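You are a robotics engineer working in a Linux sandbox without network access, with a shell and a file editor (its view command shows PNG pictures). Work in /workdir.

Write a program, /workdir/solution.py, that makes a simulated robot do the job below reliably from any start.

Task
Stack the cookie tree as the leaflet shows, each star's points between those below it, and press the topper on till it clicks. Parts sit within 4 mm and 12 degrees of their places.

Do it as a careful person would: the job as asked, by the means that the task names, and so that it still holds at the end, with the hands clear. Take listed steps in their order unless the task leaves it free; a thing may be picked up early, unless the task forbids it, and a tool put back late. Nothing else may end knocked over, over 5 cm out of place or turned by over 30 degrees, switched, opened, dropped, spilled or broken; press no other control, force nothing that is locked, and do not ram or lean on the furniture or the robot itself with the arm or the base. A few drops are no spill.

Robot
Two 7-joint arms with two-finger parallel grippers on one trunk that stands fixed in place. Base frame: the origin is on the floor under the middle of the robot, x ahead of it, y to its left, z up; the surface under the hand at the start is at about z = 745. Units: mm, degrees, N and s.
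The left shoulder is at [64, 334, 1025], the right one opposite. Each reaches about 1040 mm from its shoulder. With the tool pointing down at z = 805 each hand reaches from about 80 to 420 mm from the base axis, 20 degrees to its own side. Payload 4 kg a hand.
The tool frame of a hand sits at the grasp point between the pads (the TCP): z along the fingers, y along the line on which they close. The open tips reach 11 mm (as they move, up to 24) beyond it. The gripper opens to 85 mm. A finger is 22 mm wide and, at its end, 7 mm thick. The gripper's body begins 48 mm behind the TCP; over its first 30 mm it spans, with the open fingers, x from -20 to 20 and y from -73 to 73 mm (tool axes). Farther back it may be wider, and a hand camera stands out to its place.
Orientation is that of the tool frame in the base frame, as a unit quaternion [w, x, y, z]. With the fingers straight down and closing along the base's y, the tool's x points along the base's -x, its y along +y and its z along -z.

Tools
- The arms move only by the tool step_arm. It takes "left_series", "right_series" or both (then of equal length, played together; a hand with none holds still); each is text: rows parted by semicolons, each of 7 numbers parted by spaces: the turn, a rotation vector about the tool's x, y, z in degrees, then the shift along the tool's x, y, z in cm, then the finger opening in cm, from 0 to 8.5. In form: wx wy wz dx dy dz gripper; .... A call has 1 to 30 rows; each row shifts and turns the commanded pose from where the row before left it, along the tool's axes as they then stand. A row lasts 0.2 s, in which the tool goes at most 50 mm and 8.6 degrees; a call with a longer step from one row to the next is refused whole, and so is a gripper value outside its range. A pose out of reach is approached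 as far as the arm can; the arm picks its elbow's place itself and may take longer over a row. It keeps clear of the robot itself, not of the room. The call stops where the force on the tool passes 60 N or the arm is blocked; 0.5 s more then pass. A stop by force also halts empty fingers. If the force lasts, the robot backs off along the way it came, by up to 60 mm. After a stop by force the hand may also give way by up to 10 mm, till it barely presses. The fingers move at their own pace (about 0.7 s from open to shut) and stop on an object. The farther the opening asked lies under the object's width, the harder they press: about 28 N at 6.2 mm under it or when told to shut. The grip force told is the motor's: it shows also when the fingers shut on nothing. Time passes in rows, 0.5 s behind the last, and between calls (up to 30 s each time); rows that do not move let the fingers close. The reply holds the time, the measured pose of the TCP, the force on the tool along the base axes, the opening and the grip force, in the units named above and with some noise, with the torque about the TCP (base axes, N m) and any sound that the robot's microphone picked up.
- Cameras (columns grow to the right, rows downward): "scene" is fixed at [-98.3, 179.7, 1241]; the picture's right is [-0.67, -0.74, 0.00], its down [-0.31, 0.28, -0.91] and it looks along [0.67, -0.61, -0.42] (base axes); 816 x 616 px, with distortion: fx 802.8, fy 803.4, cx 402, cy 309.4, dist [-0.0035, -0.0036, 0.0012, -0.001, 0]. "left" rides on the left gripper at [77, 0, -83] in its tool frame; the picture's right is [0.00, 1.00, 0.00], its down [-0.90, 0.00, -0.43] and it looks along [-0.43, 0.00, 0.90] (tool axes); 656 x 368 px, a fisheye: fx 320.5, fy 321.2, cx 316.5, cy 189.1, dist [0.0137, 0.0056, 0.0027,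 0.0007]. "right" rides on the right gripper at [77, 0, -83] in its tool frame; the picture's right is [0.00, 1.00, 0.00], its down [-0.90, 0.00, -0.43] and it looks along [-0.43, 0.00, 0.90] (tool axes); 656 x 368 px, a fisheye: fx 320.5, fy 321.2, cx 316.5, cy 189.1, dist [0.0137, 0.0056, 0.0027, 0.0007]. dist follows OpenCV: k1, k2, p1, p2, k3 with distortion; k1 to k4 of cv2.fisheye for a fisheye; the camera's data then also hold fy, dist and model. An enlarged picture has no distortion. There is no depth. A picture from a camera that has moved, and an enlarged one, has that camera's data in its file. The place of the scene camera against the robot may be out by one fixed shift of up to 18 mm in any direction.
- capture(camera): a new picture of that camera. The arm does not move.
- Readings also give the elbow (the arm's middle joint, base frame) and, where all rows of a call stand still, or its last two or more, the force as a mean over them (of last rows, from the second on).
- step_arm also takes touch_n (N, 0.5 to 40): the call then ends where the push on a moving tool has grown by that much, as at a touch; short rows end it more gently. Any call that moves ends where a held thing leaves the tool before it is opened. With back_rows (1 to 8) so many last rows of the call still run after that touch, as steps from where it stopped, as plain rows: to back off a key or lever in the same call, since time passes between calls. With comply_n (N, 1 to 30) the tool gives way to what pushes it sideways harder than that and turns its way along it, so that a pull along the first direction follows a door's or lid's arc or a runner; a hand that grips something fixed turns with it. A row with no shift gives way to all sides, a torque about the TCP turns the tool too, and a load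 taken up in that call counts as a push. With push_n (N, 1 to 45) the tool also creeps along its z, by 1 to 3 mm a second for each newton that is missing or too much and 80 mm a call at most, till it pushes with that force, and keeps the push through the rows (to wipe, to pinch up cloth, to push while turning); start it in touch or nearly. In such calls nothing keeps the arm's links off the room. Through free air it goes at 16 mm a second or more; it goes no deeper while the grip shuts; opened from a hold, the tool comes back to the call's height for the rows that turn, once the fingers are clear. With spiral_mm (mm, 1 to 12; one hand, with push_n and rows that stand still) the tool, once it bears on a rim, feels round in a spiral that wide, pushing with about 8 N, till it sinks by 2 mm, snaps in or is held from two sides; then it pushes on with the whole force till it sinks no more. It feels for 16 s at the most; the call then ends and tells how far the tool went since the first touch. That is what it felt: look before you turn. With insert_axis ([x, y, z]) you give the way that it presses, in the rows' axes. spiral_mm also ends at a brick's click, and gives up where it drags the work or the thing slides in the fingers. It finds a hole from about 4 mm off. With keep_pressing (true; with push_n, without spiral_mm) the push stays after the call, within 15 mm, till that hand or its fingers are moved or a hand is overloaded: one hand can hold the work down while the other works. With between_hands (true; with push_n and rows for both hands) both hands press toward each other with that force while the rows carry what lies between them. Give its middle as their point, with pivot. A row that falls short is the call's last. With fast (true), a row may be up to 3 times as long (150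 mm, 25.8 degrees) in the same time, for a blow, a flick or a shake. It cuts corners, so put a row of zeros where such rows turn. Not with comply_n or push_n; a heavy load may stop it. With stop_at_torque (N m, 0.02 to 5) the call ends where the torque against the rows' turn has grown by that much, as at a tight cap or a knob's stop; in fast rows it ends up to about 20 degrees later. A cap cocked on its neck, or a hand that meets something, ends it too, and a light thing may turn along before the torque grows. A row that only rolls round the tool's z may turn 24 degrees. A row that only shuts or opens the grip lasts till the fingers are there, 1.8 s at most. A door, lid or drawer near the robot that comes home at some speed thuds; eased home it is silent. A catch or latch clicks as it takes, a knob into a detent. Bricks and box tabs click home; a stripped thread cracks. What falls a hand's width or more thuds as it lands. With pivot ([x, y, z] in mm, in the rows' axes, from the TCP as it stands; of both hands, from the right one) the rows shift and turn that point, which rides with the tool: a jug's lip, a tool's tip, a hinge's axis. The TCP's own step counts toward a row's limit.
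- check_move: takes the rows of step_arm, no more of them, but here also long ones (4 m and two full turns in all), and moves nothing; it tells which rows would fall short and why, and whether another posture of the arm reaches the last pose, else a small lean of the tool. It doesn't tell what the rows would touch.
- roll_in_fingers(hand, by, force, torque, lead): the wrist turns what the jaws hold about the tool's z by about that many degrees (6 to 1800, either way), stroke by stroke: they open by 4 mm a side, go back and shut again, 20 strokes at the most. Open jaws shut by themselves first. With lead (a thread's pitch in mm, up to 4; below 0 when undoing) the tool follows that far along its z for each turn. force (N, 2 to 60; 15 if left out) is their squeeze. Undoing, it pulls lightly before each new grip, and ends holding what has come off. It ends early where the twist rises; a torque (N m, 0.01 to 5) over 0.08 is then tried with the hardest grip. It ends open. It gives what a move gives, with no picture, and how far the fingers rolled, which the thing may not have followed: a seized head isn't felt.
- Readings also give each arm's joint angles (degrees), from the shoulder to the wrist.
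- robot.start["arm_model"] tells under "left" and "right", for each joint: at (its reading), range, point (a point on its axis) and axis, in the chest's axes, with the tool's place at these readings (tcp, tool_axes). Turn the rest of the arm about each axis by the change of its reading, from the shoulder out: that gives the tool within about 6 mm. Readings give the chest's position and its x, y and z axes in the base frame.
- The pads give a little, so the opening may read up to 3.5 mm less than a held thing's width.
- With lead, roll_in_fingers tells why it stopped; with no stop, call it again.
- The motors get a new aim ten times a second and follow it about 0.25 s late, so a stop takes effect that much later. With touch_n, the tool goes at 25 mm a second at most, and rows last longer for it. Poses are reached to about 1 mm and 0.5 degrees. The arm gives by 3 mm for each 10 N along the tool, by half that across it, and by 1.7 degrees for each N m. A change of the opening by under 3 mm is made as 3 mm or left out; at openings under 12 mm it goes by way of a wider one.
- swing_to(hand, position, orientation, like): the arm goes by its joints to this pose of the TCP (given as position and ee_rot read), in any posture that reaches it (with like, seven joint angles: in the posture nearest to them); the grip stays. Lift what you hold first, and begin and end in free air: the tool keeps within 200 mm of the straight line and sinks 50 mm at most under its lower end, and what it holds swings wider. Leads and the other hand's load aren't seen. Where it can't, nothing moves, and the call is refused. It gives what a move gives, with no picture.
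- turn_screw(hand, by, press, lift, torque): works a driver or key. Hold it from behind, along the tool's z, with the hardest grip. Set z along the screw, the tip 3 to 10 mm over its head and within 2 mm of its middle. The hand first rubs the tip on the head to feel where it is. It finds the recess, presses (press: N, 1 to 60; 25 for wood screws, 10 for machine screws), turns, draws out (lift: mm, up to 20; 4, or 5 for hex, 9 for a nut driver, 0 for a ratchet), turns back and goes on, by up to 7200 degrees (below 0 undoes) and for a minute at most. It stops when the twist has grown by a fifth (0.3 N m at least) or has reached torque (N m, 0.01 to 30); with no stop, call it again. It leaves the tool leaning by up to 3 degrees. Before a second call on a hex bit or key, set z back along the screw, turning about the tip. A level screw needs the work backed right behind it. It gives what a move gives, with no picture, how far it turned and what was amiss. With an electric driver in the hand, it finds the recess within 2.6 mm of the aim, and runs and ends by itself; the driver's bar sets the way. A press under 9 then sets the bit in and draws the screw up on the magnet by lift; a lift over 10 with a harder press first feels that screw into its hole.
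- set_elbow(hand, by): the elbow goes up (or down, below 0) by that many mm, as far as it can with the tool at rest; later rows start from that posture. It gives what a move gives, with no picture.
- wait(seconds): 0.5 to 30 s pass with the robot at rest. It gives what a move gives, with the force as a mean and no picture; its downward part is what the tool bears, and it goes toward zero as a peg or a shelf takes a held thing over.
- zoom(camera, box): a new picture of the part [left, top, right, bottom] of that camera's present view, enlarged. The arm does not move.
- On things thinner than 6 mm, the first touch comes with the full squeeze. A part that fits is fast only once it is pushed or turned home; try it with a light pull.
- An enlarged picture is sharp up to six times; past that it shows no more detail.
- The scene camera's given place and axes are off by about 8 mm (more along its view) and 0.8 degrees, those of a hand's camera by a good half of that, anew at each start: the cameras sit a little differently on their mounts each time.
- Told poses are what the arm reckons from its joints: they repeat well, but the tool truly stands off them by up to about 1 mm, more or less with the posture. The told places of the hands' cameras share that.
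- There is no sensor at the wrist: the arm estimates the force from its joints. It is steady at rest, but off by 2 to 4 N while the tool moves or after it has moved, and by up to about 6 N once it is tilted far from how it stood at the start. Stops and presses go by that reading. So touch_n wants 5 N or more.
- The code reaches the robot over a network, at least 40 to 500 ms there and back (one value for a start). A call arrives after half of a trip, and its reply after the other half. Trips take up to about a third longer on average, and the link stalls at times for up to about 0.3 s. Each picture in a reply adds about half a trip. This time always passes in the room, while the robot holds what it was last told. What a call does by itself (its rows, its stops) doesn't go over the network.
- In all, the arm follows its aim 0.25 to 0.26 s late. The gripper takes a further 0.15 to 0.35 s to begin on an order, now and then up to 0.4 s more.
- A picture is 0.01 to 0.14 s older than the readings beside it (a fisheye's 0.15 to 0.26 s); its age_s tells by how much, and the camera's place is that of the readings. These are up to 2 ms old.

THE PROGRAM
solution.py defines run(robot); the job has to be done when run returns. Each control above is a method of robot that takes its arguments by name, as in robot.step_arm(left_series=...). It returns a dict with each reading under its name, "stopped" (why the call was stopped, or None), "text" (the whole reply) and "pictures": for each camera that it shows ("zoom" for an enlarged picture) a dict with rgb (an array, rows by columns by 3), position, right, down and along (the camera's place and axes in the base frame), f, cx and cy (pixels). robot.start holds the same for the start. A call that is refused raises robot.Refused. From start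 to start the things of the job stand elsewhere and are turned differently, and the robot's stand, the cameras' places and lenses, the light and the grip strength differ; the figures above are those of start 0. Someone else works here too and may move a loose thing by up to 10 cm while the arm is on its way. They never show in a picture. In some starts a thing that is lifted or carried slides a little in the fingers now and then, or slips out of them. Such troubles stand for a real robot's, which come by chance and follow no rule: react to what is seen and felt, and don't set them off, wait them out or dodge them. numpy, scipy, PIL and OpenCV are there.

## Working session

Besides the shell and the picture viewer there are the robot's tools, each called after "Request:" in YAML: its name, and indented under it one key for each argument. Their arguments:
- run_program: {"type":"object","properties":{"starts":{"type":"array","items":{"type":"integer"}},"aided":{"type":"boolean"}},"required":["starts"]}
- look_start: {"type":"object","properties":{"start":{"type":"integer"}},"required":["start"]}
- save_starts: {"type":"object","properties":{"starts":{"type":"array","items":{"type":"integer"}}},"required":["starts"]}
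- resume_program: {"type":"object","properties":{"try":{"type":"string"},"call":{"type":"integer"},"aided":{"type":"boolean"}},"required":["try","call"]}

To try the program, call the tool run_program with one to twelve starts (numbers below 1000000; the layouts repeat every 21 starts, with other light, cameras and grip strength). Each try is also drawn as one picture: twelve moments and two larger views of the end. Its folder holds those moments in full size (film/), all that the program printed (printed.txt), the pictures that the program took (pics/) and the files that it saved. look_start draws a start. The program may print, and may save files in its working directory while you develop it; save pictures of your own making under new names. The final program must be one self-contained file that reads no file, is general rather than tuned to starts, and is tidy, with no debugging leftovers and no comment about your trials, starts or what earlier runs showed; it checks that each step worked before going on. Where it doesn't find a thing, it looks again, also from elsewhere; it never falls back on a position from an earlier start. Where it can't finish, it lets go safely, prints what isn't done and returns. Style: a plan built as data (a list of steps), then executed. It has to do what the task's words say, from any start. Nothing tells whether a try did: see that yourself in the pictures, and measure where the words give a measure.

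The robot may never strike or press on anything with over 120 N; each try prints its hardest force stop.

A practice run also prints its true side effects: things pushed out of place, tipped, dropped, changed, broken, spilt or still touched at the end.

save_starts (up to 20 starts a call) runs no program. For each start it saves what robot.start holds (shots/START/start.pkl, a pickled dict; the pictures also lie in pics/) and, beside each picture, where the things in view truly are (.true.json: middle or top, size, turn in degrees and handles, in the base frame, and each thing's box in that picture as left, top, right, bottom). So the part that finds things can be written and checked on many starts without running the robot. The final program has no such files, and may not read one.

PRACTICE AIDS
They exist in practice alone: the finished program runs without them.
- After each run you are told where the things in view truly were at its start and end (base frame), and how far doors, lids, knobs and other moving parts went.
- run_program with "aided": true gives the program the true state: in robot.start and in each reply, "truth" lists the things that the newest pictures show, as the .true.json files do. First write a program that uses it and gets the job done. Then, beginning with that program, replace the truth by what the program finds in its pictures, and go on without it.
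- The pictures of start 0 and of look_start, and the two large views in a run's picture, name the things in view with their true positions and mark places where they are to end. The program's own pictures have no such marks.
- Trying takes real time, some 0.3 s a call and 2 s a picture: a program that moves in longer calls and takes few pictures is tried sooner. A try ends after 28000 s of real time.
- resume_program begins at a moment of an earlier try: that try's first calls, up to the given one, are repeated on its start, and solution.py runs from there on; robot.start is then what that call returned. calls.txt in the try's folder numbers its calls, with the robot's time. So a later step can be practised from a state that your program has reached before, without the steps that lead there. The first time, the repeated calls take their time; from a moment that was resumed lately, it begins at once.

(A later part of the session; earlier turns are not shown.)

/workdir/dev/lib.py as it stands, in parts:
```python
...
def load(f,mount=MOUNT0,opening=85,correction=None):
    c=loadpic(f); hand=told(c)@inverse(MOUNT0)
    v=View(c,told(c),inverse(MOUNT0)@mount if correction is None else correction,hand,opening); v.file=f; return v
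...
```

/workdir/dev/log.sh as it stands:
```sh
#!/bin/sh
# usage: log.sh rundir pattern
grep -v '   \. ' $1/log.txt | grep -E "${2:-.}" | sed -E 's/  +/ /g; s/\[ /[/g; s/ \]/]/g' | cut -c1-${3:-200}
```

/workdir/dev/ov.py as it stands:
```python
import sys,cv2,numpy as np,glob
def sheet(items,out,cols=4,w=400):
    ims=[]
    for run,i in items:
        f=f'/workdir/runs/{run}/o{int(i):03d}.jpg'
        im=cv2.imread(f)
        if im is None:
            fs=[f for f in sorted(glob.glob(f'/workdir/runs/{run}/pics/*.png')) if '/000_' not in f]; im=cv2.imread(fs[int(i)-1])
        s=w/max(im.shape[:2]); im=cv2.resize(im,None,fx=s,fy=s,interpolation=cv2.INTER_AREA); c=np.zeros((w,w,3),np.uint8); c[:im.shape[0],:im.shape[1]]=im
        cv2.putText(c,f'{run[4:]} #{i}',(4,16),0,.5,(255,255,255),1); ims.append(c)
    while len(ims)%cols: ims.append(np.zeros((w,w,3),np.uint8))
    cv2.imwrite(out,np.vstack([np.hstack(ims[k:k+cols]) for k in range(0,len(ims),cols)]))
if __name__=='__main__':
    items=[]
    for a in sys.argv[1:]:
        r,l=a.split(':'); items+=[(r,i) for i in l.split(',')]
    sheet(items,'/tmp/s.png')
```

View /tmp/s.png

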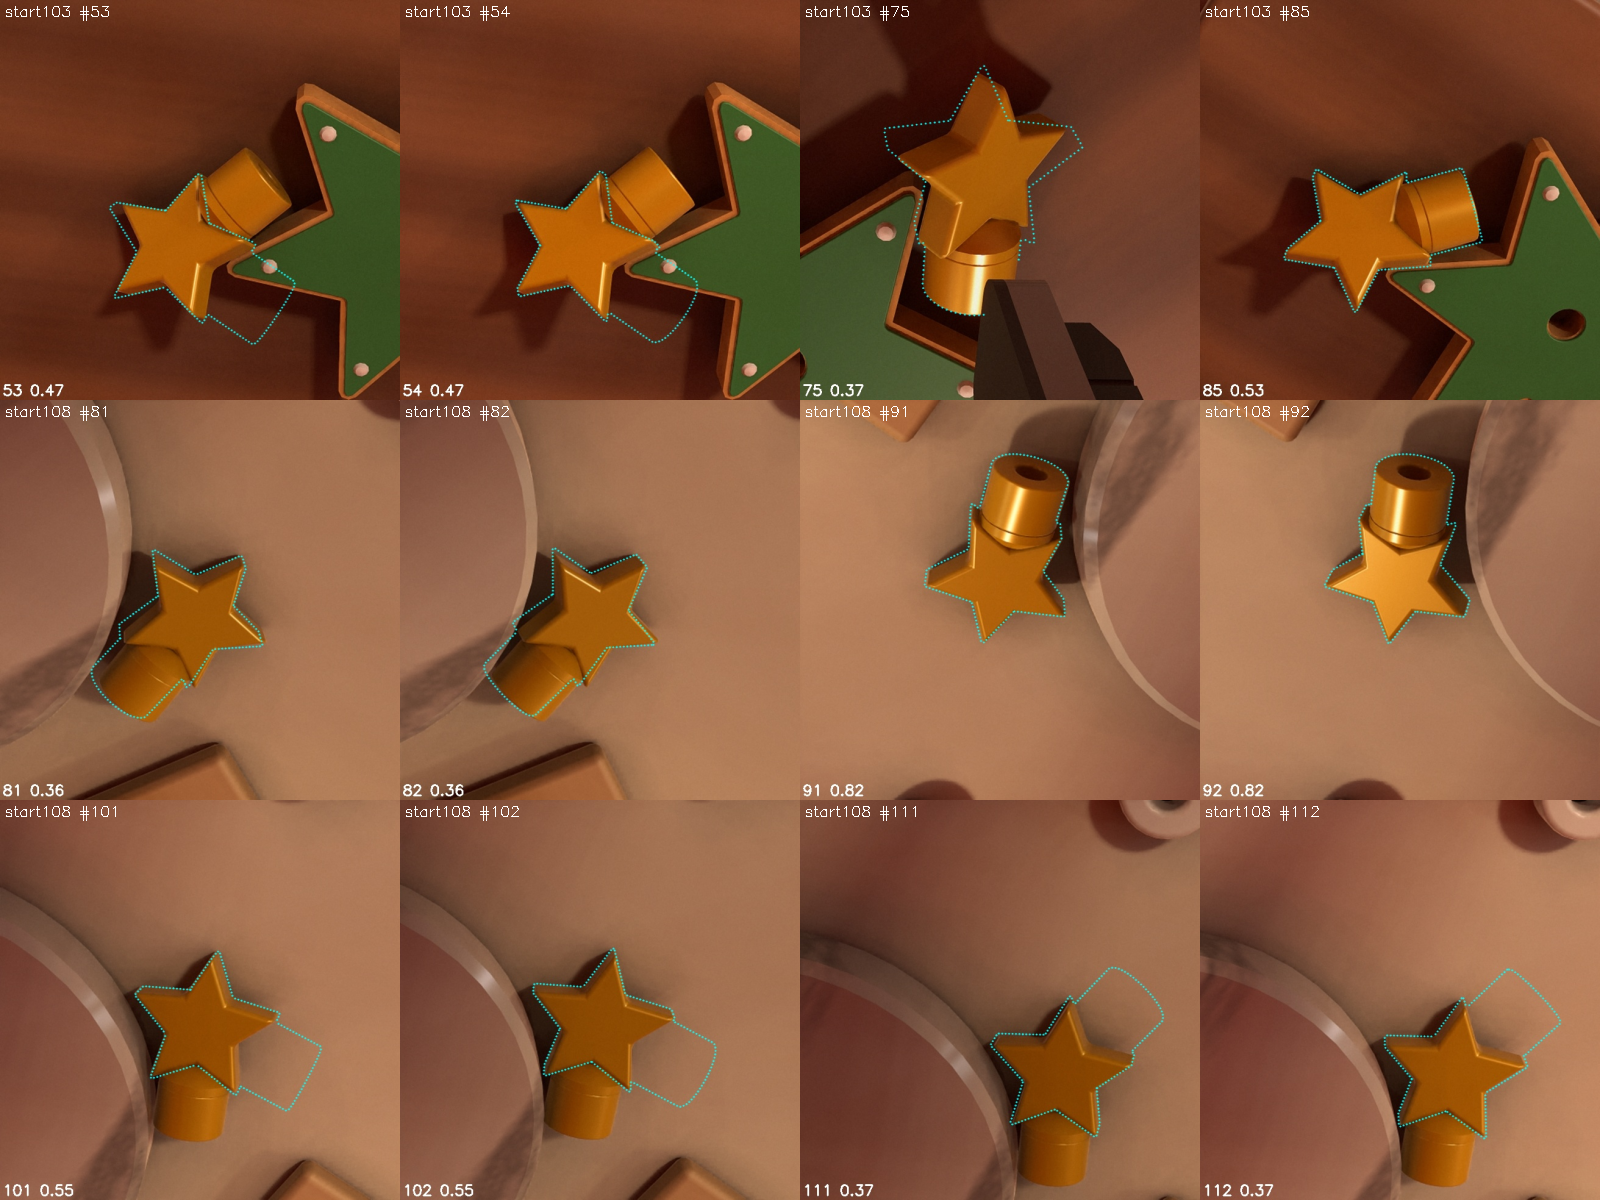

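```bash
cd /workdir; echo 104; awk '/INJECTED DROP tiny/{f=1} f' runs/026_start104/log.txt | grep -v 'locate' | cut -c1-200 | head -40; echo 106; awk '/===== put on part 5/{f=1} /===== put on part 7/{f=0} f' runs/026_start106/log.txt | grep -E 'SEATED|hold|inspect|gauge|TROUBLE' | cut -c1-220; echo 107;  dev/log.sh runs/026_start107 'calib|locate Icing|TROUBLE' 200 | head -28
```

```text
104
[1993.3 c990] TROUBLE INJECTED DROP tiny star at [ 648.  -783.6  965.6] pic 367 last fit (0.83, '[ 673.  -782.7  782.4] y-28.4 l0.2')
[1994.7 c991]    . step_arm 1  [626.5, -716.4, 969.3] F [1.0, -0.8, 1.4] op 59.1 0.0 q [-32, 46, 21, 56, -33, 70, -118]  
[1996.3 c992]    . step_arm 5  [617.2, -717.5, 1004.8] F [0.2, -1.2, -0.1] op 58.8 0.1 q [-33, 44, 22, 53, -32, 75, -120]  
[1997.1 c993]    . step_arm 1  [617.3, -717.3, 1004.5] F [0.1, -1.3, -0.2] op 58.8 0.2 q [-33, 44, 22, 53, -32, 75, -120]  
[1998.5 c994]    . step_arm 1  [617.3, -717.2, 1004.5] F [0.1, -1.2, -0.1] op 84.8 0.1 q [-33, 44, 22, 53, -32, 75, -120]  
[2001.1 c995]    . step_arm 10  [563.5, -462.9, 985.7] F [0.7, -1.0, 1.1] op 84.8 0.1 q [-3, 32, 20, 76, -11, 74, -122]  
[2002.9 c997]    . step_arm 5  [524.6, -406.2, 985.4] F [-0.5, -1.7, 0.9] op 84.8 0.1 q [4, 25, 20, 87, -9, 70, -128]  
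[2002.9 c998] inspect [ 550.4 -426.5  881.3] None None
[2014.5 c999]    . step_arm 8  [351.3, -466.2, 1020.5] F [0.7, -0.9, 1.6] op 84.8 0.1 q [3, 4, 30, 108, -2, 69, -146]  
[2017.8 c1001]    . step_arm 12  [351.0, -806.2, 1019.2] F [0.9, -0.3, 0.4] op 84.8 0.0 q [-41, 38, 38, 62, -22, 86, -106]  
[2020.5 c1003]    . step_arm 9  [561.3, -775.7, 1039.6] F [1.0, -1.1, -0.3] op 84.8 0.1 q [-36, 45, 31, 47, -37, 84, -121]  
[2024.3 c1005]    . step_arm 11  [591.1, -467.6, 1039.9] F [1.4, -0.9, 0.8] op 84.8 0.0 q [2, 25, 32, 80, -24, 67, -137]  
[2027.5 c1007]    . step_arm 12  [571.5, -126.3, 1040.4] F [-0.3, -2.5, 1.4] op 84.8 0.1 q [34, 24, 22, 81, -16, 64, -154]  
[2030.8 c1009]    . step_arm 9  [361.6, -136.0, 1020.5] F [-0.3, -0.3, 0.4] op 84.8 0.2 q [48, 9, 18, 102, -3, 70, -159]  
[2030.8 c1010] stand 0.36 [ 549.  -432.2  919. ] y0.0 l0.0
[2030.8 c1010] leaflet 0.83 [ 777.4 -456.5  747.2] y0.0 l28.8
[2030.8 c1010] boards [(0.6, '[ 617.4 -716.4  749.7] y86.2 l0.0'), (0.51, '[ 627.3 -196.1  749.8] y89.8 l0.0')]
[2038.0 c1011]    . step_arm 20  [470.4, -767.0, 957.8] F [1.0, -1.2, 1.7] op 84.8 0.0 q [-33, 41, 40, 72, -42, 73, -99]  
[2039.1 c1012]    . step_arm 2 {'touch_n': 8} [469.9, -765.6, 951.7] F [-0.7, -0.8, 2.7] op 84.8 0.1 q [-32, 41, 40, 74, -42, 72, -98]  
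[2040.9 c1014]    . step_arm 5  [474.8, -836.4, 952.1] F [1.0, -0.2, 0.9] op 84.8 0.0 q [-41, 50, 39, 56, -44, 80, -100]  
[2040.9 c1015] inspect [ 590.4 -788.9  754.7] ('tiny star', '[ 596.1 -788.7  754.8] y12.5 l0.0') | tiny star [593.0, -788.0, 760.0] y12.0 t0
[2040.9 c1015] grasps tiny star 10 ('[ 596.1 -788.7  754.8] y-47.5 l0.0', 'hand', '[ 572.2 -781.1  782. ] y-17.5 l160.0', 'grip', 0, 'cost', 1.7)
[2044.2 c1017]    . step_arm 7  [563.9, -809.4, 961.7] F [0.8, 0.7, 1.7] op 43.9 0.1 q [-30, 49, 43, 59, -47, 70, -127]  
[2049.0 c1018]    . step_arm 6 {'touch_n': 8} [563.4, -809.7, 861.1] F [0.9, -1.6, 2.2] op 43.9 0.0 q [-30, 54, 40, 68, -53, 58, -120]  
[2049.0 c1019] follow_up [378] 0.95 [ 594.1 -788.5  755. ] y-47.5 l0.0 moved [-2.1  0.2  0.2] | tiny star [593.0, -788.0, 760.0] y12.0 t0
[2049.0 c1019] ABORT
106
[ 481.2 c291] gauge 113 0.92 [ 0.7  0.3 -1.1] [-0.1 -0.1 -0.2] vs plan [0.1 0.3 0. ]
[ 482.7 c293] hold 114 [0.91] local [ 0.1 -0.  -0. ] tip [ 186.3  200.6 -137.2] y56.4 l0.2 | broad sta [694.0, -245.0, 787.0] y-64.0 t0
[ 485.5 c296] TROUBLE INJECTED DROP broad star at [ 691.  -287.7  873.8] pic 114 last fit (0.91, '[ 693.3 -244.8  781.9] y56.4 l0.2')
[ 499.4 c305] inspect [ 507.  -445.5  812.8] None None
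[ 541.2 c323] inspect [ 686.2 -278.7  754.8] ('broad star', '[ 689.  -276.4  760.3] y24.2 l5.0') | broad sta [688.0, -276.0, 765.0] y-36.0 t5
[ 548.2 c328] inspect [411.6 -77.1 745. ] None None
[ 575.9 c333] inspect [ 469.2 -355.9  745. ] None None
[ 601.6 c338] inspect [ 674.  -780.   754.7] None None
[ 620.4 c343] inspect [ 713.  -141.   754.8] ('small star', '[ 686.8 -128.6  760.9] y22.3 l0.0') | small sta [687.0, -130.0, 766.0] y-38.0 t0
[ 640.6 c348] inspect [ 677.  -777.   754.7] ('tiny star', '[ 649.1 -763.4  762.3] y46.0 l0.0') | tiny star [650.0, -764.0, 766.0] y-14.0 t0
[ 664.4 c359] gauge 137 0.94 [ 0.2  0.2 -1.5] [0.5 0.1 0.2] vs plan [-0.4  0.2  0.3]
[ 665.9 c361] hold 138 [0.91] local [ 0.   0.  -0.1] tip [ 181.9  170.3 -139.4] y-96.8 l4.9 | broad sta [688.0, -276.0, 785.0] y-37.0 t5
[ 679.0 c368] hold 141 [0.64, 0.32, 0.29, 0.64, 0.64, 0.64] local [-0.  -0.  -0.2] tip [-29.4  18.   59. ] y29.8 l0.2 | broad sta [478.0, -429.0, 983.0] y90.0 t1
[ 682.5 c371] hold 142 [0.66, 0.21, 0.37, 0.66, 0.66, 0.66] local [-0.  -0.  -0.2] tip [ 0.1  0.3 10. ] y29.8 l0.2 | broad sta [507.0, -447.0, 934.0] y90.0 t1
[ 685.9 c374] hold 143 [0.62, 0.24, 0.43, 0.62, 0.62, 0.62] local [ 0.  -0.  -0.3] tip [ -0.   -0.3 -13.6] y29.8 l0.3 | broad sta [507.0, -447.0, 911.0] y90.0 t1
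[ 689.4 c376] hold 144 [0.67, 0.24, 0.32, 0.67, 0.67, 0.67] local [ 0.1 -0.  -0.1] tip [  0.1  -0.3 -58.9] y30.0 l0.2 | broad sta [507.0, -447.0, 865.0] y90.0 t0
[ 693.0 c378] hold 145 [0.68, 0.24, 0.29, 0.67, 0.67, 0.67] local [ 0.2 -0.   0.4] tip [   0.2   -0.6 -105.8] y29.6 l0.3 | broad sta [507.0, -447.0, 819.0] y90.0 t1
[ 696.5 c381] SEATED broad star 146 0.73 [-0.4 -0.8  0.2] dyaw 1.0 | broad sta [507.0, -447.0, 818.0] y90.0 t0
[ 716.0 c391] gauge 149 0.84 [0. 0. 0.] [-0.3  0.4 -0. ] vs plan [0.7 0.6 0.1]
[ 717.6 c393] hold 150 [0.82] local [ 0.6  0.1 -0.2] tip [  34.4 -171.9 -137.2] y39.9 l0.8 | ring mint [541.0, -619.0, 781.0] y-124.0 t1
[ 724.0 c399] hold 153 [0.87] local [ 0.4 -0.  -0.1] tip [-35.1  -0.   66.6] y-269.4 l0.1 | ring mint [472.0, -446.0, 985.0] y-73.0 t0
[ 727.3 c402] hold 154 [0.85] local [ 0.7  0.  -0.2] tip [ 0.7  0.1 16.4] y-269.4 l0.1 | ring mint [508.0, -446.0, 935.0] y-73.0 t0
[ 730.4 c405] hold 155 [0.87] local [ 0.8  0.  -0.2] tip [-0.2  0.3 -6.8] y-269.4 l0.1 | ring mint [507.0, -446.0, 912.0] y-73.0 t0
[ 733.5 c407] hold 156 [0.79] local [ 0.4 -0.  -0.3] tip [  0.4   0.4 -47.6] y-269.4 l0.1 | ring mint [507.0, -446.0, 871.0] y-72.0 t0
[ 736.6 c409] hold 157 [0.78] local [ 0.3 -0.  -0.2] tip [  0.1   0.2 -88.4] y-269.4 l0.1 | ring mint [507.0, -446.0, 830.0] y-72.0 t0
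[ 739.4 c412] SEATED mint 158 0.79 [0.2 0.2 0.1] dyaw 0.0 | ring mint [507.0, -446.0, 830.0] y-70.0 t0
107
[4.0 c1] ===== calibrate the camera (real 4)
[54.2 c28] locate Icing [7] [0.09, 0.78, 0.21, 0.19] [576.9 -193.7 752.9] y29.2 l1.8
[54.2 c28] locate Icing [7] [0.58] [576. -195.4 757.] y29.4 l3.2
[54.2 c28] locate Icing [8] [0.55] [574.3 -195.1 755.9] y28.4 l2.5
[54.2 c28] locate Icing [9] [0.52] [577.8 -197.1 757.1] y29.1 l1.2
[54.2 c28] locate Icing [10] [0.57] [575.5 -194.3 755.4] y29.8 l3.0
[54.2 c28] locate Icing [11] [0.68] [579.3 -191.9 757.9] y29.6 l2.1
[54.2 c28] locate Icing [12] [0.83] [574.1 -190.1 751.4] y29.2 l1.0
[54.2 c28] calibration None
[54.2 c28] TROUBLE the pictures of the giant star do not agree pic 12 last fit (0.83, '[574.1 -190.1 751.4] y29.2 l1.0')
[115.1 c58] locate Icing [19] [0.07, 0.53, 0.19, 0.23] [575.6 -196.7 759.1] y29.6 l3.7
[115.1 c58] locate Icing [19] [0.53] [575.6 -196.7 759.1] y29.6 l3.7
[115.1 c58] locate Icing [20] [0.59] [572. -194.7 758.] y29.7 l3.9
[115.1 c58] locate Icing [21] [0.57] [577.8 -197.5 757.4] y29.2 l1.4
[115.1 c58] locate Icing [22] [0.63] [575.9 -192.9 753.1] y29.6 l2.5
[115.1 c58] locate Icing [23] [0.66] [579.6 -192.2 758.5] y29.6 l2.3
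[115.1 c58] locate Icing [24] [0.83] [573.9 -190.1 751.5] y29.2 l1.2
[115.1 c58] calibration None
[115.1 c58] TROUBLE the pictures of the giant star do not agree pic 24 last fit (0.83, '[573.9 -190.1 751.5] y29.2 l1.2')
[176.0 c88] locate Icing [31] [0.07, 0.61, 0.26, 0.22] [575.5 -196.6 759.] y29.9 l3.2
[176.0 c88] locate Icing [31] [0.79] [576.7 -193.8 753.] y29.4 l1.5
[176.0 c88] locate Icing [32] [0.73] [575. -193.8 753.6] y29.1 l1.6
[176.0 c88] locate Icing [33] [0.77] [577.3 -193.6 752.8] y29.5 l1.9
[176.0 c88] locate Icing [34] [0.56] [575.4 -194.5 755.9] y30.2 l5.4
[176.0 c88] locate Icing [35] [0.66] [579.5 -192. 758.2] y29.6 l2.1
[176.0 c88] locate Icing [36] [0.84] [574. -190.1 751.7] y29.2 l1.1
[176.0 c88] calibration (array([-0. , 4.5, -8.8]), array([0. , 0.6, -0.5]))
[190.5 c97] locate Icing [39, 40] [0.06, 0.81, 0.27, 0.19] [576.2 -192.4 761.6] y29.9 l0.4
```

```bash
cd /workdir; echo 101; dev/log.sh runs/026_start101 'TROUBLE|inspect|DRAGS|grasps|SET|follow_up|gauge|hold|ABORT' 210 | awk '/INJECTED DROP tiny/{f=1} f'; echo 105;  dev/log.sh runs/026_start105 'TROUBLE|inspect|DRAGS|grasps|SET|follow_up|gauge|hold|ABORT' 210 | awk '/INJECTED DROP small/{f=1} f'; cat > dev/t52.py <<'E'
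import pickle,sys
for r in pickle.load(open(sys.argv[1]+'/views.pkl','rb')):
    for t in r[4] or []:
        if sys.argv[2] in t['name']:
            k=(tuple(t['centre']),t['yaw'],t['tilt'])
            if k!=globals().get('last'): print(r[0],k)
            last=k
E
python3 dev/t52.py runs/026_start106 broad | tail -8; dev/log.sh runs/026_start106 'TROUBLE' 120
```

```text
101
[1657.9 c883] TROUBLE INJECTED DROP tiny star at [594.9 -650.3 970.9] pic 327 last fit (0.88, '[682.8 -720.4 781.1] y-25.9 l0.1')
[1669.5 c891] inspect [407.6 -391.9 880.9] None None
[1712.6 c909] inspect [432.1 -66.7 745.] None None
[1732.9 c914] inspect [758. -1002. 745.] None None
[1748.8 c919] inspect [575. -789. 754.8] None None
[1765.4 c924] inspect [689. -303. 754.9] None None
[1782.7 c929] inspect [743. -525. 754.8] None None
[1782.7 c929] grasps tiny star 0 []
[1782.7 c929] TROUBLE no tiny star was found that the hand can take pic 345 last fit (0.15, '[718.9 -476.7 868.1] y-193.0 l91.1')
[1799.4 c935] inspect [407.6 -391.9 880.9] None None
[1846.7 c953] inspect [758. -1002. 745.] ('tiny star', '[733.1 -986.9 767.6] y38.4 l89.9') | tiny star [736.0, -981.0, 768.0] y129.0 t90
[1846.7 c953] grasps tiny star 0 []
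[1846.7 c953] DRAGS tiny star 20 ('[724.5 -976.7 790.6] y-30.0 l125.0', array([-25. , 43.3, 0.]), np.float64(39.80031005563464))
[1871.9 c958] TROUBLE the tiny star had to be drawn into the open pic 355 last fit (0.1, '[723.1 -970.7 787.2] y16.6 l93.3')
[1883.6 c964] inspect [407.6 -391.9 880.9] None None
[1925.2 c981] inspect [734. -972. 745.] ('tiny star', '[712.6 -962.7 768.9] y33.3 l89.1') | tiny star [718.0, -958.0, 768.0] y123.0 t90
[1925.2 c981] grasps tiny star 1 ('[712.6 -962.7 768.9] y32.3 l89.1', 'hand', '[697.9 -932.4 788.7] y-148.7 l120.5', 'grip', 8, 'cost', 52.4)
[1952.0 c986] follow_up [366] 0.95 [713.4 -963.4 769.] y32.3 l90.5 moved [0.8 -0.8 0.1] | tiny star [718.0, -958.0, 768.0] y123.0 t90
[1957.4 c989] follow_up [366, 367] 0.92 [714. -964.1 769.1] y32.0 l89.9 moved [0.5 -0.7 0.1] | tiny star [719.0, -959.0, 768.0] y122.0 t90
[1960.7 c992] gauge 368 0.94 [-1.1 -1.4 -2.1] [0.5 -0.3 0.5] vs plan [-0.2 0. -0.2]
[1962.4 c994] hold 369 [0.92] local [-0. -0.1 -0.] tip [306.6 -573. -129.4] y31.8 l90.0 | tiny star [719.0, -960.0, 787.0] y122.0 t90
[1962.4 c994] TROUBLE the tiny star cannot go on the dowel as it is held pic 369 last fit (0.92, '[714.2 -964.8 789.5] y31.8 l90.1')
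[1965.7 c995] SET DOWN
[2000.4 c1009] inspect [407.6 -391.9 880.9] None None
[2040.1 c1026] inspect [764.5 -1015.8 745.] ('tiny star', '[773.7 -1030.5 766.5] y-260.8 l90.2') | tiny star [770.0, -1022.0, 768.0] y9.0 t90
[2040.1 c1026] grasps tiny star 0 []
[2040.1 c1026] DRAGS tiny star 0 []
[2040.1 c1026] TROUBLE no tiny star was found that the hand can take pic 379 last fit (0.42, '[756.7 -1005.2 775.5] y-108.5 l65.9')
[2062.6 c1033] inspect [407.6 -391.9 880.9] None None
[2083.8 c1039] ABORT
105
[1757.9 c863] TROUBLE INJECTED DROP small star at [654.6 -198.9 966.3] pic 326 last fit (0.83, '[687.2 -129.6 781.4] y22.1 l0.2')
[1769.3 c871] inspect [621.7 -435.4 858.3] None None
[1811.1 c888] inspect [716. -753. 754.8] None None
[1827.3 c894] inspect [380. 57. 745.] None None
[1838.4 c899] inspect [398. -678. 745.] ('mint', '[389.6 -674.9 757.6] y-224.5 l90.4') | ring mint [389.0, -674.0, 757.0] y46.0 t90
[1847.3 c904] inspect [713. -753. 754.8] None None
[1861.6 c908] inspect [581. -807. 754.8] None None
[1877.8 c913] inspect [557. -549. 754.8] None None
[1894.3 c918] inspect [746. -543. 754.8] None None
[1909.8 c922] inspect [713. -756. 754.8] ('tiny star', '[687.6 -740.7 762.7] y35.2 l0.0') | tiny star [687.0, -740.0, 766.0] y-25.0 t0
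[1909.8 c922] grasps small star 0 []
[1909.8 c922] TROUBLE no small star was found that the hand can take pic 350 last fit (0.91, '[687.6 -740.7 762.7] y35.2 l0.0')
[1917.4 c928] inspect [621.7 -435.4 858.3] None None
[1962.4 c946] inspect [466.7 -298.4 745.] None None
[1991.2 c951] inspect [713. -756. 754.8] None None
[2006.2 c955] inspect [578. -804. 754.8] None None
[2023.4 c960] inspect [554. -549. 754.8] None None
[2039.2 c965] inspect [746. -546. 754.8] None None
[2053.9 c970] inspect [713. -756. 754.8] ('tiny star', '[687.4 -740.6 762.5] y35.3 l0.0') | tiny star [687.0, -740.0, 766.0] y-25.0 t0
[2053.9 c970] grasps small star 0 []
[2053.9 c970] TROUBLE no small star was found that the hand can take pic 370 last fit (0.91, '[687.4 -740.6 762.5] y35.3 l0.0')
[2062.4 c976] inspect [621.7 -435.4 858.3] None None
[2102.8 c993] inspect [713. -756. 754.8] None None
[2117.1 c997] inspect [578. -804. 754.8] None None
[2117.1 c997] ABORT
140 ((477.0, -429.0, 983.0), 90.0, 1)
141 ((478.0, -429.0, 983.0), 90.0, 1)
142 ((507.0, -447.0, 934.0), 90.0, 1)
143 ((507.0, -447.0, 911.0), 90.0, 1)
144 ((507.0, -447.0, 865.0), 90.0, 0)
145 ((507.0, -447.0, 819.0), 90.0, 1)
146 ((507.0, -447.0, 818.0), 90.0, 0)
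163 ((506.0, -446.0, 818.0), 98.0, 0)
[196.9 c111] TROUBLE INJECTED DROP giant star at [508.6 -326.3 974.4] pic 44 last fit (0.85, '[571.3 -189.8 781.7] y30.3
[485.5 c296] TROUBLE INJECTED DROP broad star at [691. -287.7 873.8] pic 114 last fit (0.91, '[693.3 -244.8 781.9] y56.4
[772.3 c429] TROUBLE INJECTED DROP medium star at [537.5 -535.8 990.2] pic 162 last fit (0.87, '[636.3 -649.6 780.2] y-1
[920.3 c481] TROUBLE the hand met something on its way to the medium star pic 181 last fit (0.82, '[601.6 -551.8 764.3] 
[1021.6 c530] TROUBLE the medium star cannot go on the dowel as it is held pic 201 last fit (0.76, '[602.5 -551.7 783.6]
[1273.2 c660] TROUBLE INJECTED DROP small star at [668.3 -153.4 920.7] pic 246 last fit (0.88, '[687. -129.1 781.3] y21.
[1416.8 c739] TROUBLE INJECTED DROP mint at [581.5 -448.1 990.1] pic 275 last fit (0.89, '[711.7 -374.2 771.4] y74.1 l0.
[1542.1 c818] TROUBLE INJECTED DROP tiny star at [597.5 -705.7 970.2] pic 304 last fit (0.86, '[650.2 -763.4 781.5] y-14
[1706.3 c920] TROUBLE INJECTED DROP topper at [516. -590.3 987.6] pic 341 last fit (0.94, '[495.3 -863.3 774.8] y49.9 l1
[1768.8 c951] TROUBLE the topper had to be drawn into the open pic 351 last fit (0.36, '[533.5 -572.4 760.2] y-61.8 l98.
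[1824.4 c979] TROUBLE the topper had to be drawn into the open pic 361 last fit (0.26, '[559.3 -571.2 773.5] y45.0 l96.3
[1884.5 c1007] TROUBLE the topper had to be drawn into the open pic 371 last fit (0.36, '[480.9 -548.6 762.9] y-147.1 l1
[1946.8 c1035] TROUBLE the topper had to be drawn into the open pic 381 last fit (0.31, '[486. -578.6 754.2] y42.6 l91.3
[2001.6 c1063] TROUBLE the topper had to be drawn into the open pic 391 last fit (0.32, '[476.1 -549. 756.9] y-72.7 l95.
```

```bash
cd /workdir; echo 107; dev/log.sh runs/026_start107 'TROUBLE|inspect.*topper|DRAGS|grasps|SET|follow_up|gauge|hold|ABORT' 200 | awk '/INJECTED DROP/{f=1} f' | head -90
```

```text
107
[314.7 c171] TROUBLE INJECTED DROP topper at [531.5 -608. 996.8] pic 68 last fit (0.79, '[438.6 -803.2 774.6] y-256.2 l1.2')
[351.5 c196] inspect [578.4 -581.9 754.8] ('topper', '[560.5 -582.7 766.3] y-102.8 l98.0') | gold suga [585.0, -573.0, 764.0] y-70.0 t98
[351.5 c196] grasps topper 4 ('[560.5 -582.7 767.] y-102.8 l98.0', 'hand', '[598.5 -570. 781.3] y-159.7 l170.4', 'grip', 4, 'cost', 56.2)
[364.1 c200] follow_up [79] 0.86 [559.5 -583.2 766.2] y-107.4 l98.3 moved [-1. -0.5 -0.9] | gold suga [585.0, -573.0, 764.0] y-70.0 t98
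[369.2 c202] TROUBLE the hand met something on its way to the topper pic 79 last fit (0.86, '[559.5 -583.2 766.2] y-107.4 l98.3')
[410.1 c225] inspect [579.8 -572.1 754.8] ('topper', '[559.7 -582.7 766.6] y-106.8 l97.9') | gold suga [585.0, -573.0, 764.0] y-70.0 t98
[410.1 c225] grasps topper 4 ('[559.7 -582.7 767.] y73.2 l97.9', 'hand', '[597.7 -570.3 781.3] y20.3 l170.0', 'grip', 5, 'cost', 60.9)
[422.1 c229] follow_up [90] 0.88 [560.7 -582.7 766.2] y74.6 l98.2 moved [1. 0.1 -0.8] | gold suga [585.0, -573.0, 764.0] y-70.0 t98
[427.3 c231] TROUBLE the hand met something on its way to the topper pic 90 last fit (0.88, '[560.7 -582.7 766.2] y74.6 l98.2')
[472.5 c254] inspect [573.1 -571.5 754.8] ('topper', '[559.8 -583.5 767.5] y-104.2 l98.1') | gold suga [585.0, -573.0, 764.0] y-70.0 t98
[472.5 c254] grasps topper 4 ('[559.8 -583.5 767.5] y-104.2 l98.1', 'hand', '[597.8 -570.9 781.7] y-159.6 l170.1', 'grip', 4, 'cost', 76.3)
[482.2 c258] follow_up [101] 0.84 [559.7 -583.3 766.4] y-108.1 l98.2 moved [-0.1 0.2 -1.1] | gold suga [585.0, -573.0, 764.0] y-70.0 t98
[487.4 c260] TROUBLE the hand met something on its way to the topper pic 101 last fit (0.84, '[559.7 -583.3 766.4] y-108.1 l98.2')
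[531.3 c284] inspect [576.4 -581.5 754.9] ('topper', '[560.8 -582.5 766.6] y-103.1 l98.0') | gold suga [585.0, -573.0, 764.0] y-70.0 t98
[531.3 c284] grasps topper 4 ('[560.8 -582.5 767.1] y76.9 l98.0', 'hand', '[598.8 -569.9 781.4] y20.3 l170.3', 'grip', 5, 'cost', 80.8)
[540.9 c288] follow_up [112] 0.86 [560.6 -582.9 766.2] y76.0 l98.3 moved [-0.2 -0.4 -0.9] | gold suga [585.0, -573.0, 764.0] y-70.0 t98
[546.0 c290] TROUBLE the hand met something on its way to the topper pic 112 last fit (0.86, '[560.6 -582.9 766.2] y76.0 l98.3')
[583.2 c313] inspect [580. -572.5 754.8] ('topper', '[560.7 -582. 764.7] y-102.6 l97.4') | gold suga [585.0, -573.0, 764.0] y-70.0 t98
[583.2 c313] grasps topper 4 ('[560.7 -582. 766.9] y-102.6 l97.4', 'hand', '[598.5 -569.3 781.6] y-159.7 l171.2', 'grip', 4, 'cost', 96.0)
[595.1 c317] follow_up [123] 0.83 [559.4 -583.2 766.] y-107.4 l98.2 moved [-1.3 -1.2 -0.9] | gold suga [585.0, -573.0, 764.0] y-70.0 t98
[600.3 c319] TROUBLE the hand met something on its way to the topper pic 123 last fit (0.83, '[559.4 -583.2 766.] y-107.4 l98.2')
[642.7 c342] inspect [573.5 -570.7 754.8] ('topper', '[559.1 -584. 765.7] y-107.7 l98.0') | gold suga [585.0, -573.0, 764.0] y-70.0 t98
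[642.7 c342] grasps topper 2 ('[559.1 -584. 767.] y72.3 l98.0', 'hand', '[589.4 -574.6 782.4] y20.3 l145.6', 'grip', 7, 'cost', 101.5)
[657.6 c347] follow_up [134] 0.91 [561.3 -582.3 766.9] y74.9 l97.8 moved [2.3 1.8 -0.1] | gold suga [585.0, -573.0, 764.0] y-70.0 t98
[662.8 c350] follow_up [134, 135] 0.88 [561.2 -581.7 766.8] y75.3 l97.7 moved [-0.1 0.5 -0.2] | gold suga [585.0, -573.0, 764.0] y-70.0 t98
[666.2 c353] gauge 136 0.87 [0. 0. 0.] [-0.1 0.4 -0.1] vs plan [0.1 0.9 -0.1]
[667.8 c355] hold 137 [0.87] local [0.1 0. -0.] tip [-26.5 -155.6 -131.6] y82.4 l97.3 | gold suga [585.0, -573.0, 784.0] y-71.0 t97
[667.8 c355] TROUBLE the topper cannot go on the dowel as it is held pic 137 last fit (0.87, '[561.1 -581. 787.2] y84.2 l97.5')
[671.8 c356] SET DOWN
[737.9 c387] inspect [458.6 -592.1 754.8] ('topper', '[451.2 -617.7 765.7] y-66.9 l98.0') | gold suga [463.0, -595.0, 764.0] y-31.0 t98
[737.9 c387] grasps topper 4 ('[451.2 -617.7 767.1] y-66.9 l98.0', 'hand', '[473.2 -584.3 781.3] y-121.3 l170.1', 'grip', 4, 'cost', 53.6)
[752.8 c392] follow_up [148] 0.89 [449.6 -618.2 766.] y-68.1 l98.5 moved [-1.6 -0.5 -1.1] | gold suga [463.0, -595.0, 764.0] y-31.0 t98
[757.9 c395] follow_up [148, 149] 0.83 [449.3 -618.5 766.7] y-66.4 l98.8 moved [-0.3 -0.2 0.7] | gold suga [463.0, -595.0, 764.0] y-31.0 t98
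[760.5 c398] gauge 150 0.79 [0. 0. 0.] [-0.4 -0.1 0.3] vs plan [-0.2 -0.8 0.5]
[762.1 c400] hold 151 [0.73] local [0.2 -0. -0.2] tip [-139.3 -192.7 -133.2] y-38.6 l97.6 | gold suga [463.0, -595.0, 783.0] y-33.0 t97
[762.1 c400] TROUBLE the topper cannot go on the dowel as it is held pic 151 last fit (0.73, '[448. -618.3 785.4] y-36.0 l97.6')
[766.0 c401] SET DOWN
[832.0 c432] inspect [522.6 -120.4 755.] ('topper', '[522.8 -119.3 754.2] y25.4 l0.0') | gold suga [523.0, -119.0, 781.0] y-155.0 t0
[832.0 c432] grasps topper 8 ('[522.8 -119.3 755.] y-154.6 l0.0', 'hand', '[522.8 -119.3 803.] y-154.6 l180.0', 'grip', 0, 'cost', 1.5)
[840.5 c436] follow_up [162] 0.85 [522.5 -119.7 753.4] y-154.5 l0.0 moved [-0.3 -0.4 -1.6] | gold suga [523.0, -119.0, 781.0] y-155.0 t0
[845.6 c439] follow_up [162, 163] 0.86 [522.4 -120. 753.4] y-154.4 l0.0 moved [-0. -0.3 0.] | gold suga [523.0, -119.0, 781.0] y-155.0 t0
[848.5 c442] gauge 164 0.78 [0. 0. 0.] [-0.1 0.1 0.] vs plan [-0.3 -0.3 0.4]
[850.0 c444] hold 165 [0.77] local [-0. -0. 0.1] tip [-64.6 305.5 -145.7] y-154.4 l0.6 | gold suga [524.0, -119.0, 801.0] y-154.0 t1
[853.7 c447] TROUBLE INJECTED DROP topper at [522.6 -119.8 987.5] pic 165 last fit (0.77, '[522.9 -119.9 773.3] y-154.4 l0.7')
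[896.1 c472] inspect [474.1 -122.2 745.] ('topper', '[503. -108.8 761.3] y44.0 l106.6') | gold suga [479.0, -101.0, 758.0] y-105.0 t109
[896.1 c472] grasps topper 3 ('[503. -108.8 763.9] y44.0 l106.6', 'hand', '[459.5 -96. 772.1] y-14.4 l134.1', 'grip', 3, 'cost', 51.5)
[908.5 c476] follow_up [176] 0.83 [506.5 -106.7 765.2] y41.9 l109.3 moved [3.6 2.1 1.3] | gold suga [479.0, -101.0, 758.0] y-105.0 t109
[913.6 c479] follow_up [176, 177] 0.74 [505.3 -106.7 766.4] y41.3 l108.8 moved [-1.2 0.1 1.3] | gold suga [479.0, -101.0, 758.0] y-105.0 t109
[916.2 c482] gauge 178 0.72 [0. 0. 0.] [-0.3 -2.1 0.5] vs plan [0.2 -1.3 1.1]
[917.8 c484] hold 179 [0.79] local [0.2 -0. -0.] tip [-81.5 316.7 -132.4] y46.3 l108.2 | gold suga [481.0, -102.0, 778.0] y-106.0 t108
[917.8 c484] TROUBLE the topper cannot go on the dowel as it is held pic 179 last fit (0.79, '[506.1 -108.8 786.5] y46.1 l108.2')
[922.0 c485] SET DOWN
[998.8 c517] grasps topper 0 []
[998.8 c517] TROUBLE no topper was found that the hand can take pic 189 last fit (0.24, '[594.8 -320.4 760.9] y78.4 l93.4')
[1034.9 c540] inspect [563.5 -306.9 755.] ('topper', '[564.5 -309.5 753.7] y0.3 l0.0') | gold suga [565.0, -310.0, 781.0] y0.0 t0
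[1034.9 c540] grasps topper 5 ('[564.5 -309.5 755.] y-179.7 l0.0', 'hand', '[564.5 -309.5 803.] y-179.7 l180.0', 'grip', 0, 'cost', 2.5)
[1043.9 c544] follow_up [200] 0.79 [564. -310.5 753.8] y-179.7 l0.0 moved [-0.5 -1. -1.2] | gold suga [565.0, -310.0, 781.0] y0.0 t0
[1049.1 c547] follow_up [200, 201] 0.81 [563.4 -310.4 753.4] y-179.8 l0.0 moved [-0.6 0.2 -0.4] | gold suga [565.0, -310.0, 781.0] y0.0 t0
[1052.5 c550] gauge 202 0.73 [0. 0. 0.] [0.2 -0.1 -0.2] vs plan [-0.1 0.2 1.2]
[1054.1 c552] hold 203 [0.78] local [0.2 -0. -0.2] tip [-23.5 115.5 -145.9] y-179.8 l0.3 | gold suga [565.0, -309.0, 801.0] y1.0 t0
[1060.1 c555] TROUBLE INJECTED DROP topper at [566.9 -349.2 990.9] pic 203 last fit (0.78, '[563.7 -310. 772.8] y-179.8 l0.6')
[1100.2 c580] grasps topper 0 []
[1100.2 c580] TROUBLE no topper was found that the hand can take pic 213 last fit (0.24, '[528.2 -246.4 775.8] y-78.1 l105.0')
[1138.2 c603] inspect [533.8 -235.3 755.] ('topper', '[529. -214.4 781.3] y-208.9 l115.2') | gold suga [533.0, -238.0, 772.0] y-2.0 t121
[1138.2 c603] grasps topper 0 []
[1138.2 c603] DRAGS topper 369 ('[537.3 -232.1 799.9] y60.0 l170.0', array([25. , -43.3, 0.]), np.float64(1.6444475717705798))
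[1150.0 c607] TROUBLE the topper had to be drawn into the open pic 223 last fit (0.3, '[501.3 -241.7 782.4] y-157.7 l94.3')
[1187.0 c630] inspect [534.3 -243.6 754.9] ('topper', '[527.2 -216.2 779.3] y-130.3 l114.7') | gold suga [535.0, -240.0, 771.0] y25.0 t116
[1187.0 c630] grasps topper 2 ('[527.2 -216.2 780.2] y-130.3 l114.7', 'hand', '[543. -247.3 785.4] y-244.9 l159.3', 'grip', 6, 'cost', 60.2)
[1197.2 c634] follow_up [234] 0.87 [525.5 -217.4 780.1] y-130.4 l114.5 moved [-1.7 -1.2 -0.1] | gold suga [535.0, -240.0, 771.0] y25.0 t116
[1202.4 c637] follow_up [234, 235] 0.75 [524.6 -217.2 780.6] y-131.5 l114.6 moved [-0.9 0.3 0.5] | gold suga [533.0, -239.0, 768.0] y25.0 t109
[1205.5 c640] gauge 236 0.15 [0. 0. 0.] [0.7 0.3 -0.2] vs plan [-3.2 4.1 7.4]
[1207.0 c641] TROUBLE the topper is not in the fingers pic 236 last fit (0.15, '[525.3 -216.9 780.4] y-131.6 l113.9')
[1248.6 c666] inspect [511.9 -261.1 754.9] ('topper', '[502.8 -223.1 764.3] y-172.7 l97.9') | gold suga [522.0, -242.0, 764.0] y42.0 t98
[1248.6 c666] grasps topper 4 ('[502.8 -223.1 767.1] y7.3 l97.9', 'hand', '[528.7 -253.5 781.4] y-47.6 l170.2', 'grip', 5, 'cost', 59.1)
[1261.0 c670] follow_up [247] 0.79 [504.6 -224.2 766.] y7.8 l98.2 moved [1.8 -1.1 -1.1] | gold suga [522.0, -242.0, 764.0] y42.0 t98
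[1266.2 c673] follow_up [247, 248] 0.82 [504.6 -223.7 765.9] y6.7 l97.8 moved [-0. 0.5 -0.] | gold suga [522.0, -242.0, 764.0] y42.0 t98
[1269.0 c676] gauge 249 0.82 [0. 0. 0.] [0.4 1. 0.1] vs plan [0.4 1.4 0.7]
[1270.5 c678] hold 250 [0.73] local [-0. 0. -0.2] tip [-81.6 203.7 -133.1] y15.6 l97.4 | gold suga [523.0, -241.0, 783.0] y40.0 t97
[1270.5 c678] TROUBLE the topper cannot go on the dowel as it is held pic 250 last fit (0.73, '[505.9 -221.7 785.6] y15.8 l97.1')
[1274.5 c679] SET DOWN
[1347.5 c710] inspect [469.8 -566.7 754.8] ('topper', '[462.8 -591.6 766.1] y2.3 l98.3') | gold suga [477.0, -568.0, 764.0] y151.0 t98
[1347.5 c710] grasps topper 4 ('[462.8 -591.6 767.1] y2.3 l98.3', 'hand', '[481.3 -556. 781.2] y-119.3 l170.2', 'grip', 4, 'cost', 53.7)
[1352.0 c713] follow_up [261] 0.85 [462.2 -592.4 766.5] y5.0 l98.8 moved [-0.6 -0.9 -0.6] | gold suga [477.0, -568.0, 764.0] y151.0 t98
[1357.9 c716] follow_up [261, 262] 0.83 [462.9 -592.2 766.3] y3.5 l99.0 moved [0.7 0.2 -0.3] | gold suga [477.0, -568.0, 764.0] y151.0 t98
[1360.7 c719] gauge 263 0.79 [0. 0. 0.] [2.8 -1.8 0.4] vs plan [-0.3 2.8 1.]
[1362.3 c721] hold 264 [0.74] local [0.2 0.1 -0.1] tip [-121.5 -169. -132.9] y-16.3 l97.2 | gold suga [478.0, -570.0, 783.0] y154.0 t97
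[1362.3 c721] TROUBLE the topper cannot go on the dowel as it is held pic 264 last fit (0.74, '[465.8 -594.7 785.9] y-16.5 l97.5')
[1366.2 c722] SET DOWN
[1436.8 c754] inspect [582.7 -116.2 754.9] ('topper', '[582.8 -122.3 755.2] y31.7 l9.4') | gold suga [582.0, -118.0, 782.0] y31.0 t10
```

```bash
cd /workdir; awk '/INJECTED DROP topper/{f=1} f' runs/026_start106/log.txt | grep -A4 -B2 DRAGS | cut -c1-200 | grep -v grasps; grep -B3 -m1 'met something' runs/026_start107/log.txt | cut -c1-200;  python3 dev/ov.py 026_start106:350,360,370,380 026_start107:78,79,188,212 026_start105:338,339 026_start101:338,339,378,379
```

```text
[1751.2 c946] inspect [ 550.2 -574.4  745. ] ('topper', '[ 533.4 -566.9  752.7] y11.9 l88.4') | gold suga [559.0, -563.0, 756.0] y96.0 t89
[1751.2 c946] DRAGS topper 59 ('[ 561.  -558.3  782.6] y60.0 l170.0', array([-50.,   0.,   0.]), np.float64(15.112171883068042))
[1756.3 c948]    . step_arm 10  [560.7, -558.3, 964.3] F [0.6, -0.6, -0.5] op 0.0 22.4 q [-19, 37, 21, 72, -23, 75, -78]  
[1763.0 c949]    . step_arm 9 {'touch_n': 8} [561.0, -558.7, 814.4] F [0.7, -1.4, 0.7] op 0.0 22.7 q [-20, 47, 18, 83, -28, 55, -70]  
[1766.0 c950]    . step_arm 15 {'touch_n': 5} [560.6, -559.4, 787.7] F [0.0, -0.8, 0.2] op 0.0 22.3 q [-21, 49, 17, 84, -29, 52, -69]  STOP stopped in row 12 (right hand): the force on the tool change
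[1768.8 c951]    . step_arm 11 {'push_n': 6} [513.1, -556.7, 781.9] F [1.6, 3.3, 4.9] op 0.0 22.7 q [-23, 46, 16, 94, -30, 46, -64]  
--
[1807.0 c974] inspect [ 509.4 -569.3  745. ] ('topper', '[ 503.4 -580.9  755.1] y30.6 l87.0') | gold suga [527.0, -570.0, 756.0] y111.0 t87
[1807.0 c974] DRAGS topper 59 ('[ 529.9 -566.8  783.4] y30.0 l170.0', array([-50.,   0.,   0.]), np.float64(10.537051013539505))
[1812.0 c976]    . step_arm 9  [530.5, -566.3, 963.3] F [-2.4, 0.3, -0.6] op 0.0 22.7 q [-7, 34, 42, 84, -34, 70, -95]  
[1818.6 c977]    . step_arm 9 {'touch_n': 8} [529.8, -566.5, 815.5] F [0.2, 1.2, 2.5] op 0.0 22.0 q [-10, 45, 36, 95, -45, 52, -83]  
[1821.7 c978]    . step_arm 15 {'touch_n': 5} [531.0, -568.0, 788.1] F [0.1, 0.4, 1.9] op 0.0 22.3 q [-11, 47, 34, 96, -48, 49, -81]  STOP stopped in row 12 (right hand): the force on the tool changed
[1824.4 c979]    . step_arm 11 {'push_n': 6} [480.6, -565.3, 781.3] F [2.9, 2.1, 2.9] op 0.0 22.0 q [-14, 44, 32, 105, -49, 43, -73]  
--
[1863.8 c1002] inspect [ 481.8 -574.5  745. ] ('topper', '[ 469.2 -589.1  752.4] y25.6 l90.1') | gold suga [493.0, -577.0, 755.0] y116.0 t90
[1863.8 c1002] DRAGS topper 71 ('[ 494.6 -574.   782.1] y30.0 l170.0', array([-43.3,  25. ,   0. ]), np.float64(3.9579991065971867))
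[1872.1 c1004]    . step_arm 25  [494.7, -574.1, 963.8] F [-0.5, 0.5, -0.7] op 0.0 22.5 q [-1, 34, 56, 90, -40, 72, -85]  
[1879.0 c1005]    . step_arm 9 {'touch_n': 8} [494.1, -574.3, 811.7] F [0.2, 0.5, 0.2] op 0.0 22.8 q [-6, 46, 47, 101, -54, 55, -71]  
[1881.8 c1006]    . step_arm 14 {'touch_n': 5} [493.3, -574.8, 786.5] F [-0.2, -0.2, 0.6] op 0.0 22.4 q [-7, 48, 45, 102, -57, 52, -69]  STOP stopped in row 11 (right hand): the force on the tool chan
[1884.5 c1007]    . step_arm 11 {'push_n': 6} [454.0, -547.9, 771.3] F [0.9, -1.5, 0.8] op 0.0 22.5 q [-7, 46, 43, 112, -60, 46, -62]  
--
[1929.7 c1030] inspect [ 477.6 -570.6  745. ] ('topper', '[ 471.5 -585.8  752.4] y-23.4 l97.1') | gold suga [492.0, -575.0, 754.0] y116.0 t98
[1929.7 c1030] DRAGS topper 62 ('[ 497. -571.  783.] y30.0 l170.0', array([-43.3,  25. ,   0. ]), np.float64(4.409878246754375))
[1934.1 c1032]    . step_arm 7  [497.7, -571.3, 963.8] F [-0.9, -0.6, -0.2] op 0.0 21.5 q [-6, 31, 44, 89, -33, 68, -92]  
[1940.8 c1033]    . step_arm 9 {'touch_n': 8} [497.3, -570.5, 814.7] F [-0.5, -1.8, 1.7] op 0.0 22.1 q [-11, 43, 37, 100, -46, 50, -78]  
[1944.1 c1034]    . step_arm 15 {'touch_n': 5} [497.3, -572.1, 784.2] F [1.0, -1.2, 1.6] op 0.0 21.9 q [-13, 46, 34, 101, -49, 46, -76]  STOP stopped in row 14 (right hand): the force on the tool chan
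[1946.8 c1035]    . step_arm 11 {'push_n': 6} [457.4, -545.9, 770.5] F [2.6, -1.8, 2.5] op 0.0 21.9 q [-13, 43, 32, 111, -53, 39, -69]  
--
[1984.3 c1058] inspect [ 476.2 -571.5  745. ] ('topper', '[ 470.1 -584.   756.1] y-27.7 l98.0') | gold suga [492.0, -573.0, 754.0] y116.0 t98
[1984.3 c1058] DRAGS topper 64 ('[ 495.4 -569.1  783.1] y30.0 l170.0', array([-43.3,  25. ,   0. ]), np.float64(4.220253522899918))
[1988.9 c1060]    . step_arm 9  [495.6, -568.7, 964.5] F [0.7, -2.7, -1.4] op 0.0 23.0 q [-1, 33, 54, 90, -39, 71, -87]  
[1995.6 c1061]    . step_arm 9 {'touch_n': 8} [495.5, -569.2, 815.3] F [0.5, 1.3, 0.0] op 0.0 22.0 q [-6, 45, 45, 101, -52, 54, -73]  
[1998.8 c1062]    . step_arm 15 {'touch_n': 5} [496.2, -569.4, 784.6] F [0.6, -0.6, 1.6] op 0.0 22.2 q [-8, 48, 43, 102, -56, 51, -70]  STOP stopped in row 13 (right hand): the force on the tool chang
[2001.6 c1063]    . step_arm 11 {'push_n': 6} [455.1, -543.1, 772.3] F [2.6, -1.4, 2.3] op 0.0 22.7 q [-8, 45, 41, 112, -59, 44, -63]  
--
[2041.7 c1086] inspect [ 480.2 -570.   745. ] ('topper', '[ 471.1 -586.3  756.7] y-22.6 l97.4') | gold suga [493.0, -574.0, 754.0] y120.0 t98
[2041.7 c1086] DRAGS topper 64 ('[ 495.4 -570.4  783. ] y30.0 l170.0', array([-43.3,  25. ,   0. ]), np.float64(4.13052643977929))
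[2049.1 c1088]    . step_arm 22  [495.9, -569.8, 963.8] F [1.2, -2.3, -0.8] op 0.0 22.3 q [-15, 28, 29, 90, -25, 65, -98]  
[2055.7 c1089]    . step_arm 9 {'touch_n': 8} [495.5, -570.2, 815.1] F [-0.2, -0.7, 0.5] op 0.0 22.3 q [-21, 40, 22, 100, -34, 44, -87]  
[2055.7 c1089] ABORT
[ 364.1 c200] follow_up [79] 0.86 [ 559.5 -583.2  766.2] y-107.4 l98.3 moved [-1.  -0.5 -0.9] | gold suga [585.0, -573.0, 764.0] y-70.0 t98
[ 365.5 c201]    . step_arm 3  [597.4, -570.9, 859.9] F [0.0, 1.6, -1.2] op 54.0 0.0 q [-31, 57, -19, 52, 16, 84, 36]  
[ 369.2 c202]    . step_arm 9 {'touch_n': 6} [598.2, -571.1, 792.7] F [-0.6, 0.9, 1.6] op 54.0 0.1 q [-31, 61, -18, 56, 17, 76, 35]  STOP stopped in row 9 (right hand): the force on the tool changed b
[ 369.2 c202] TROUBLE the hand met something on its way to the topper pic 79 last fit (0.86, '[ 559.5 -583.2  766.2] y-107.4 l98.3')
```

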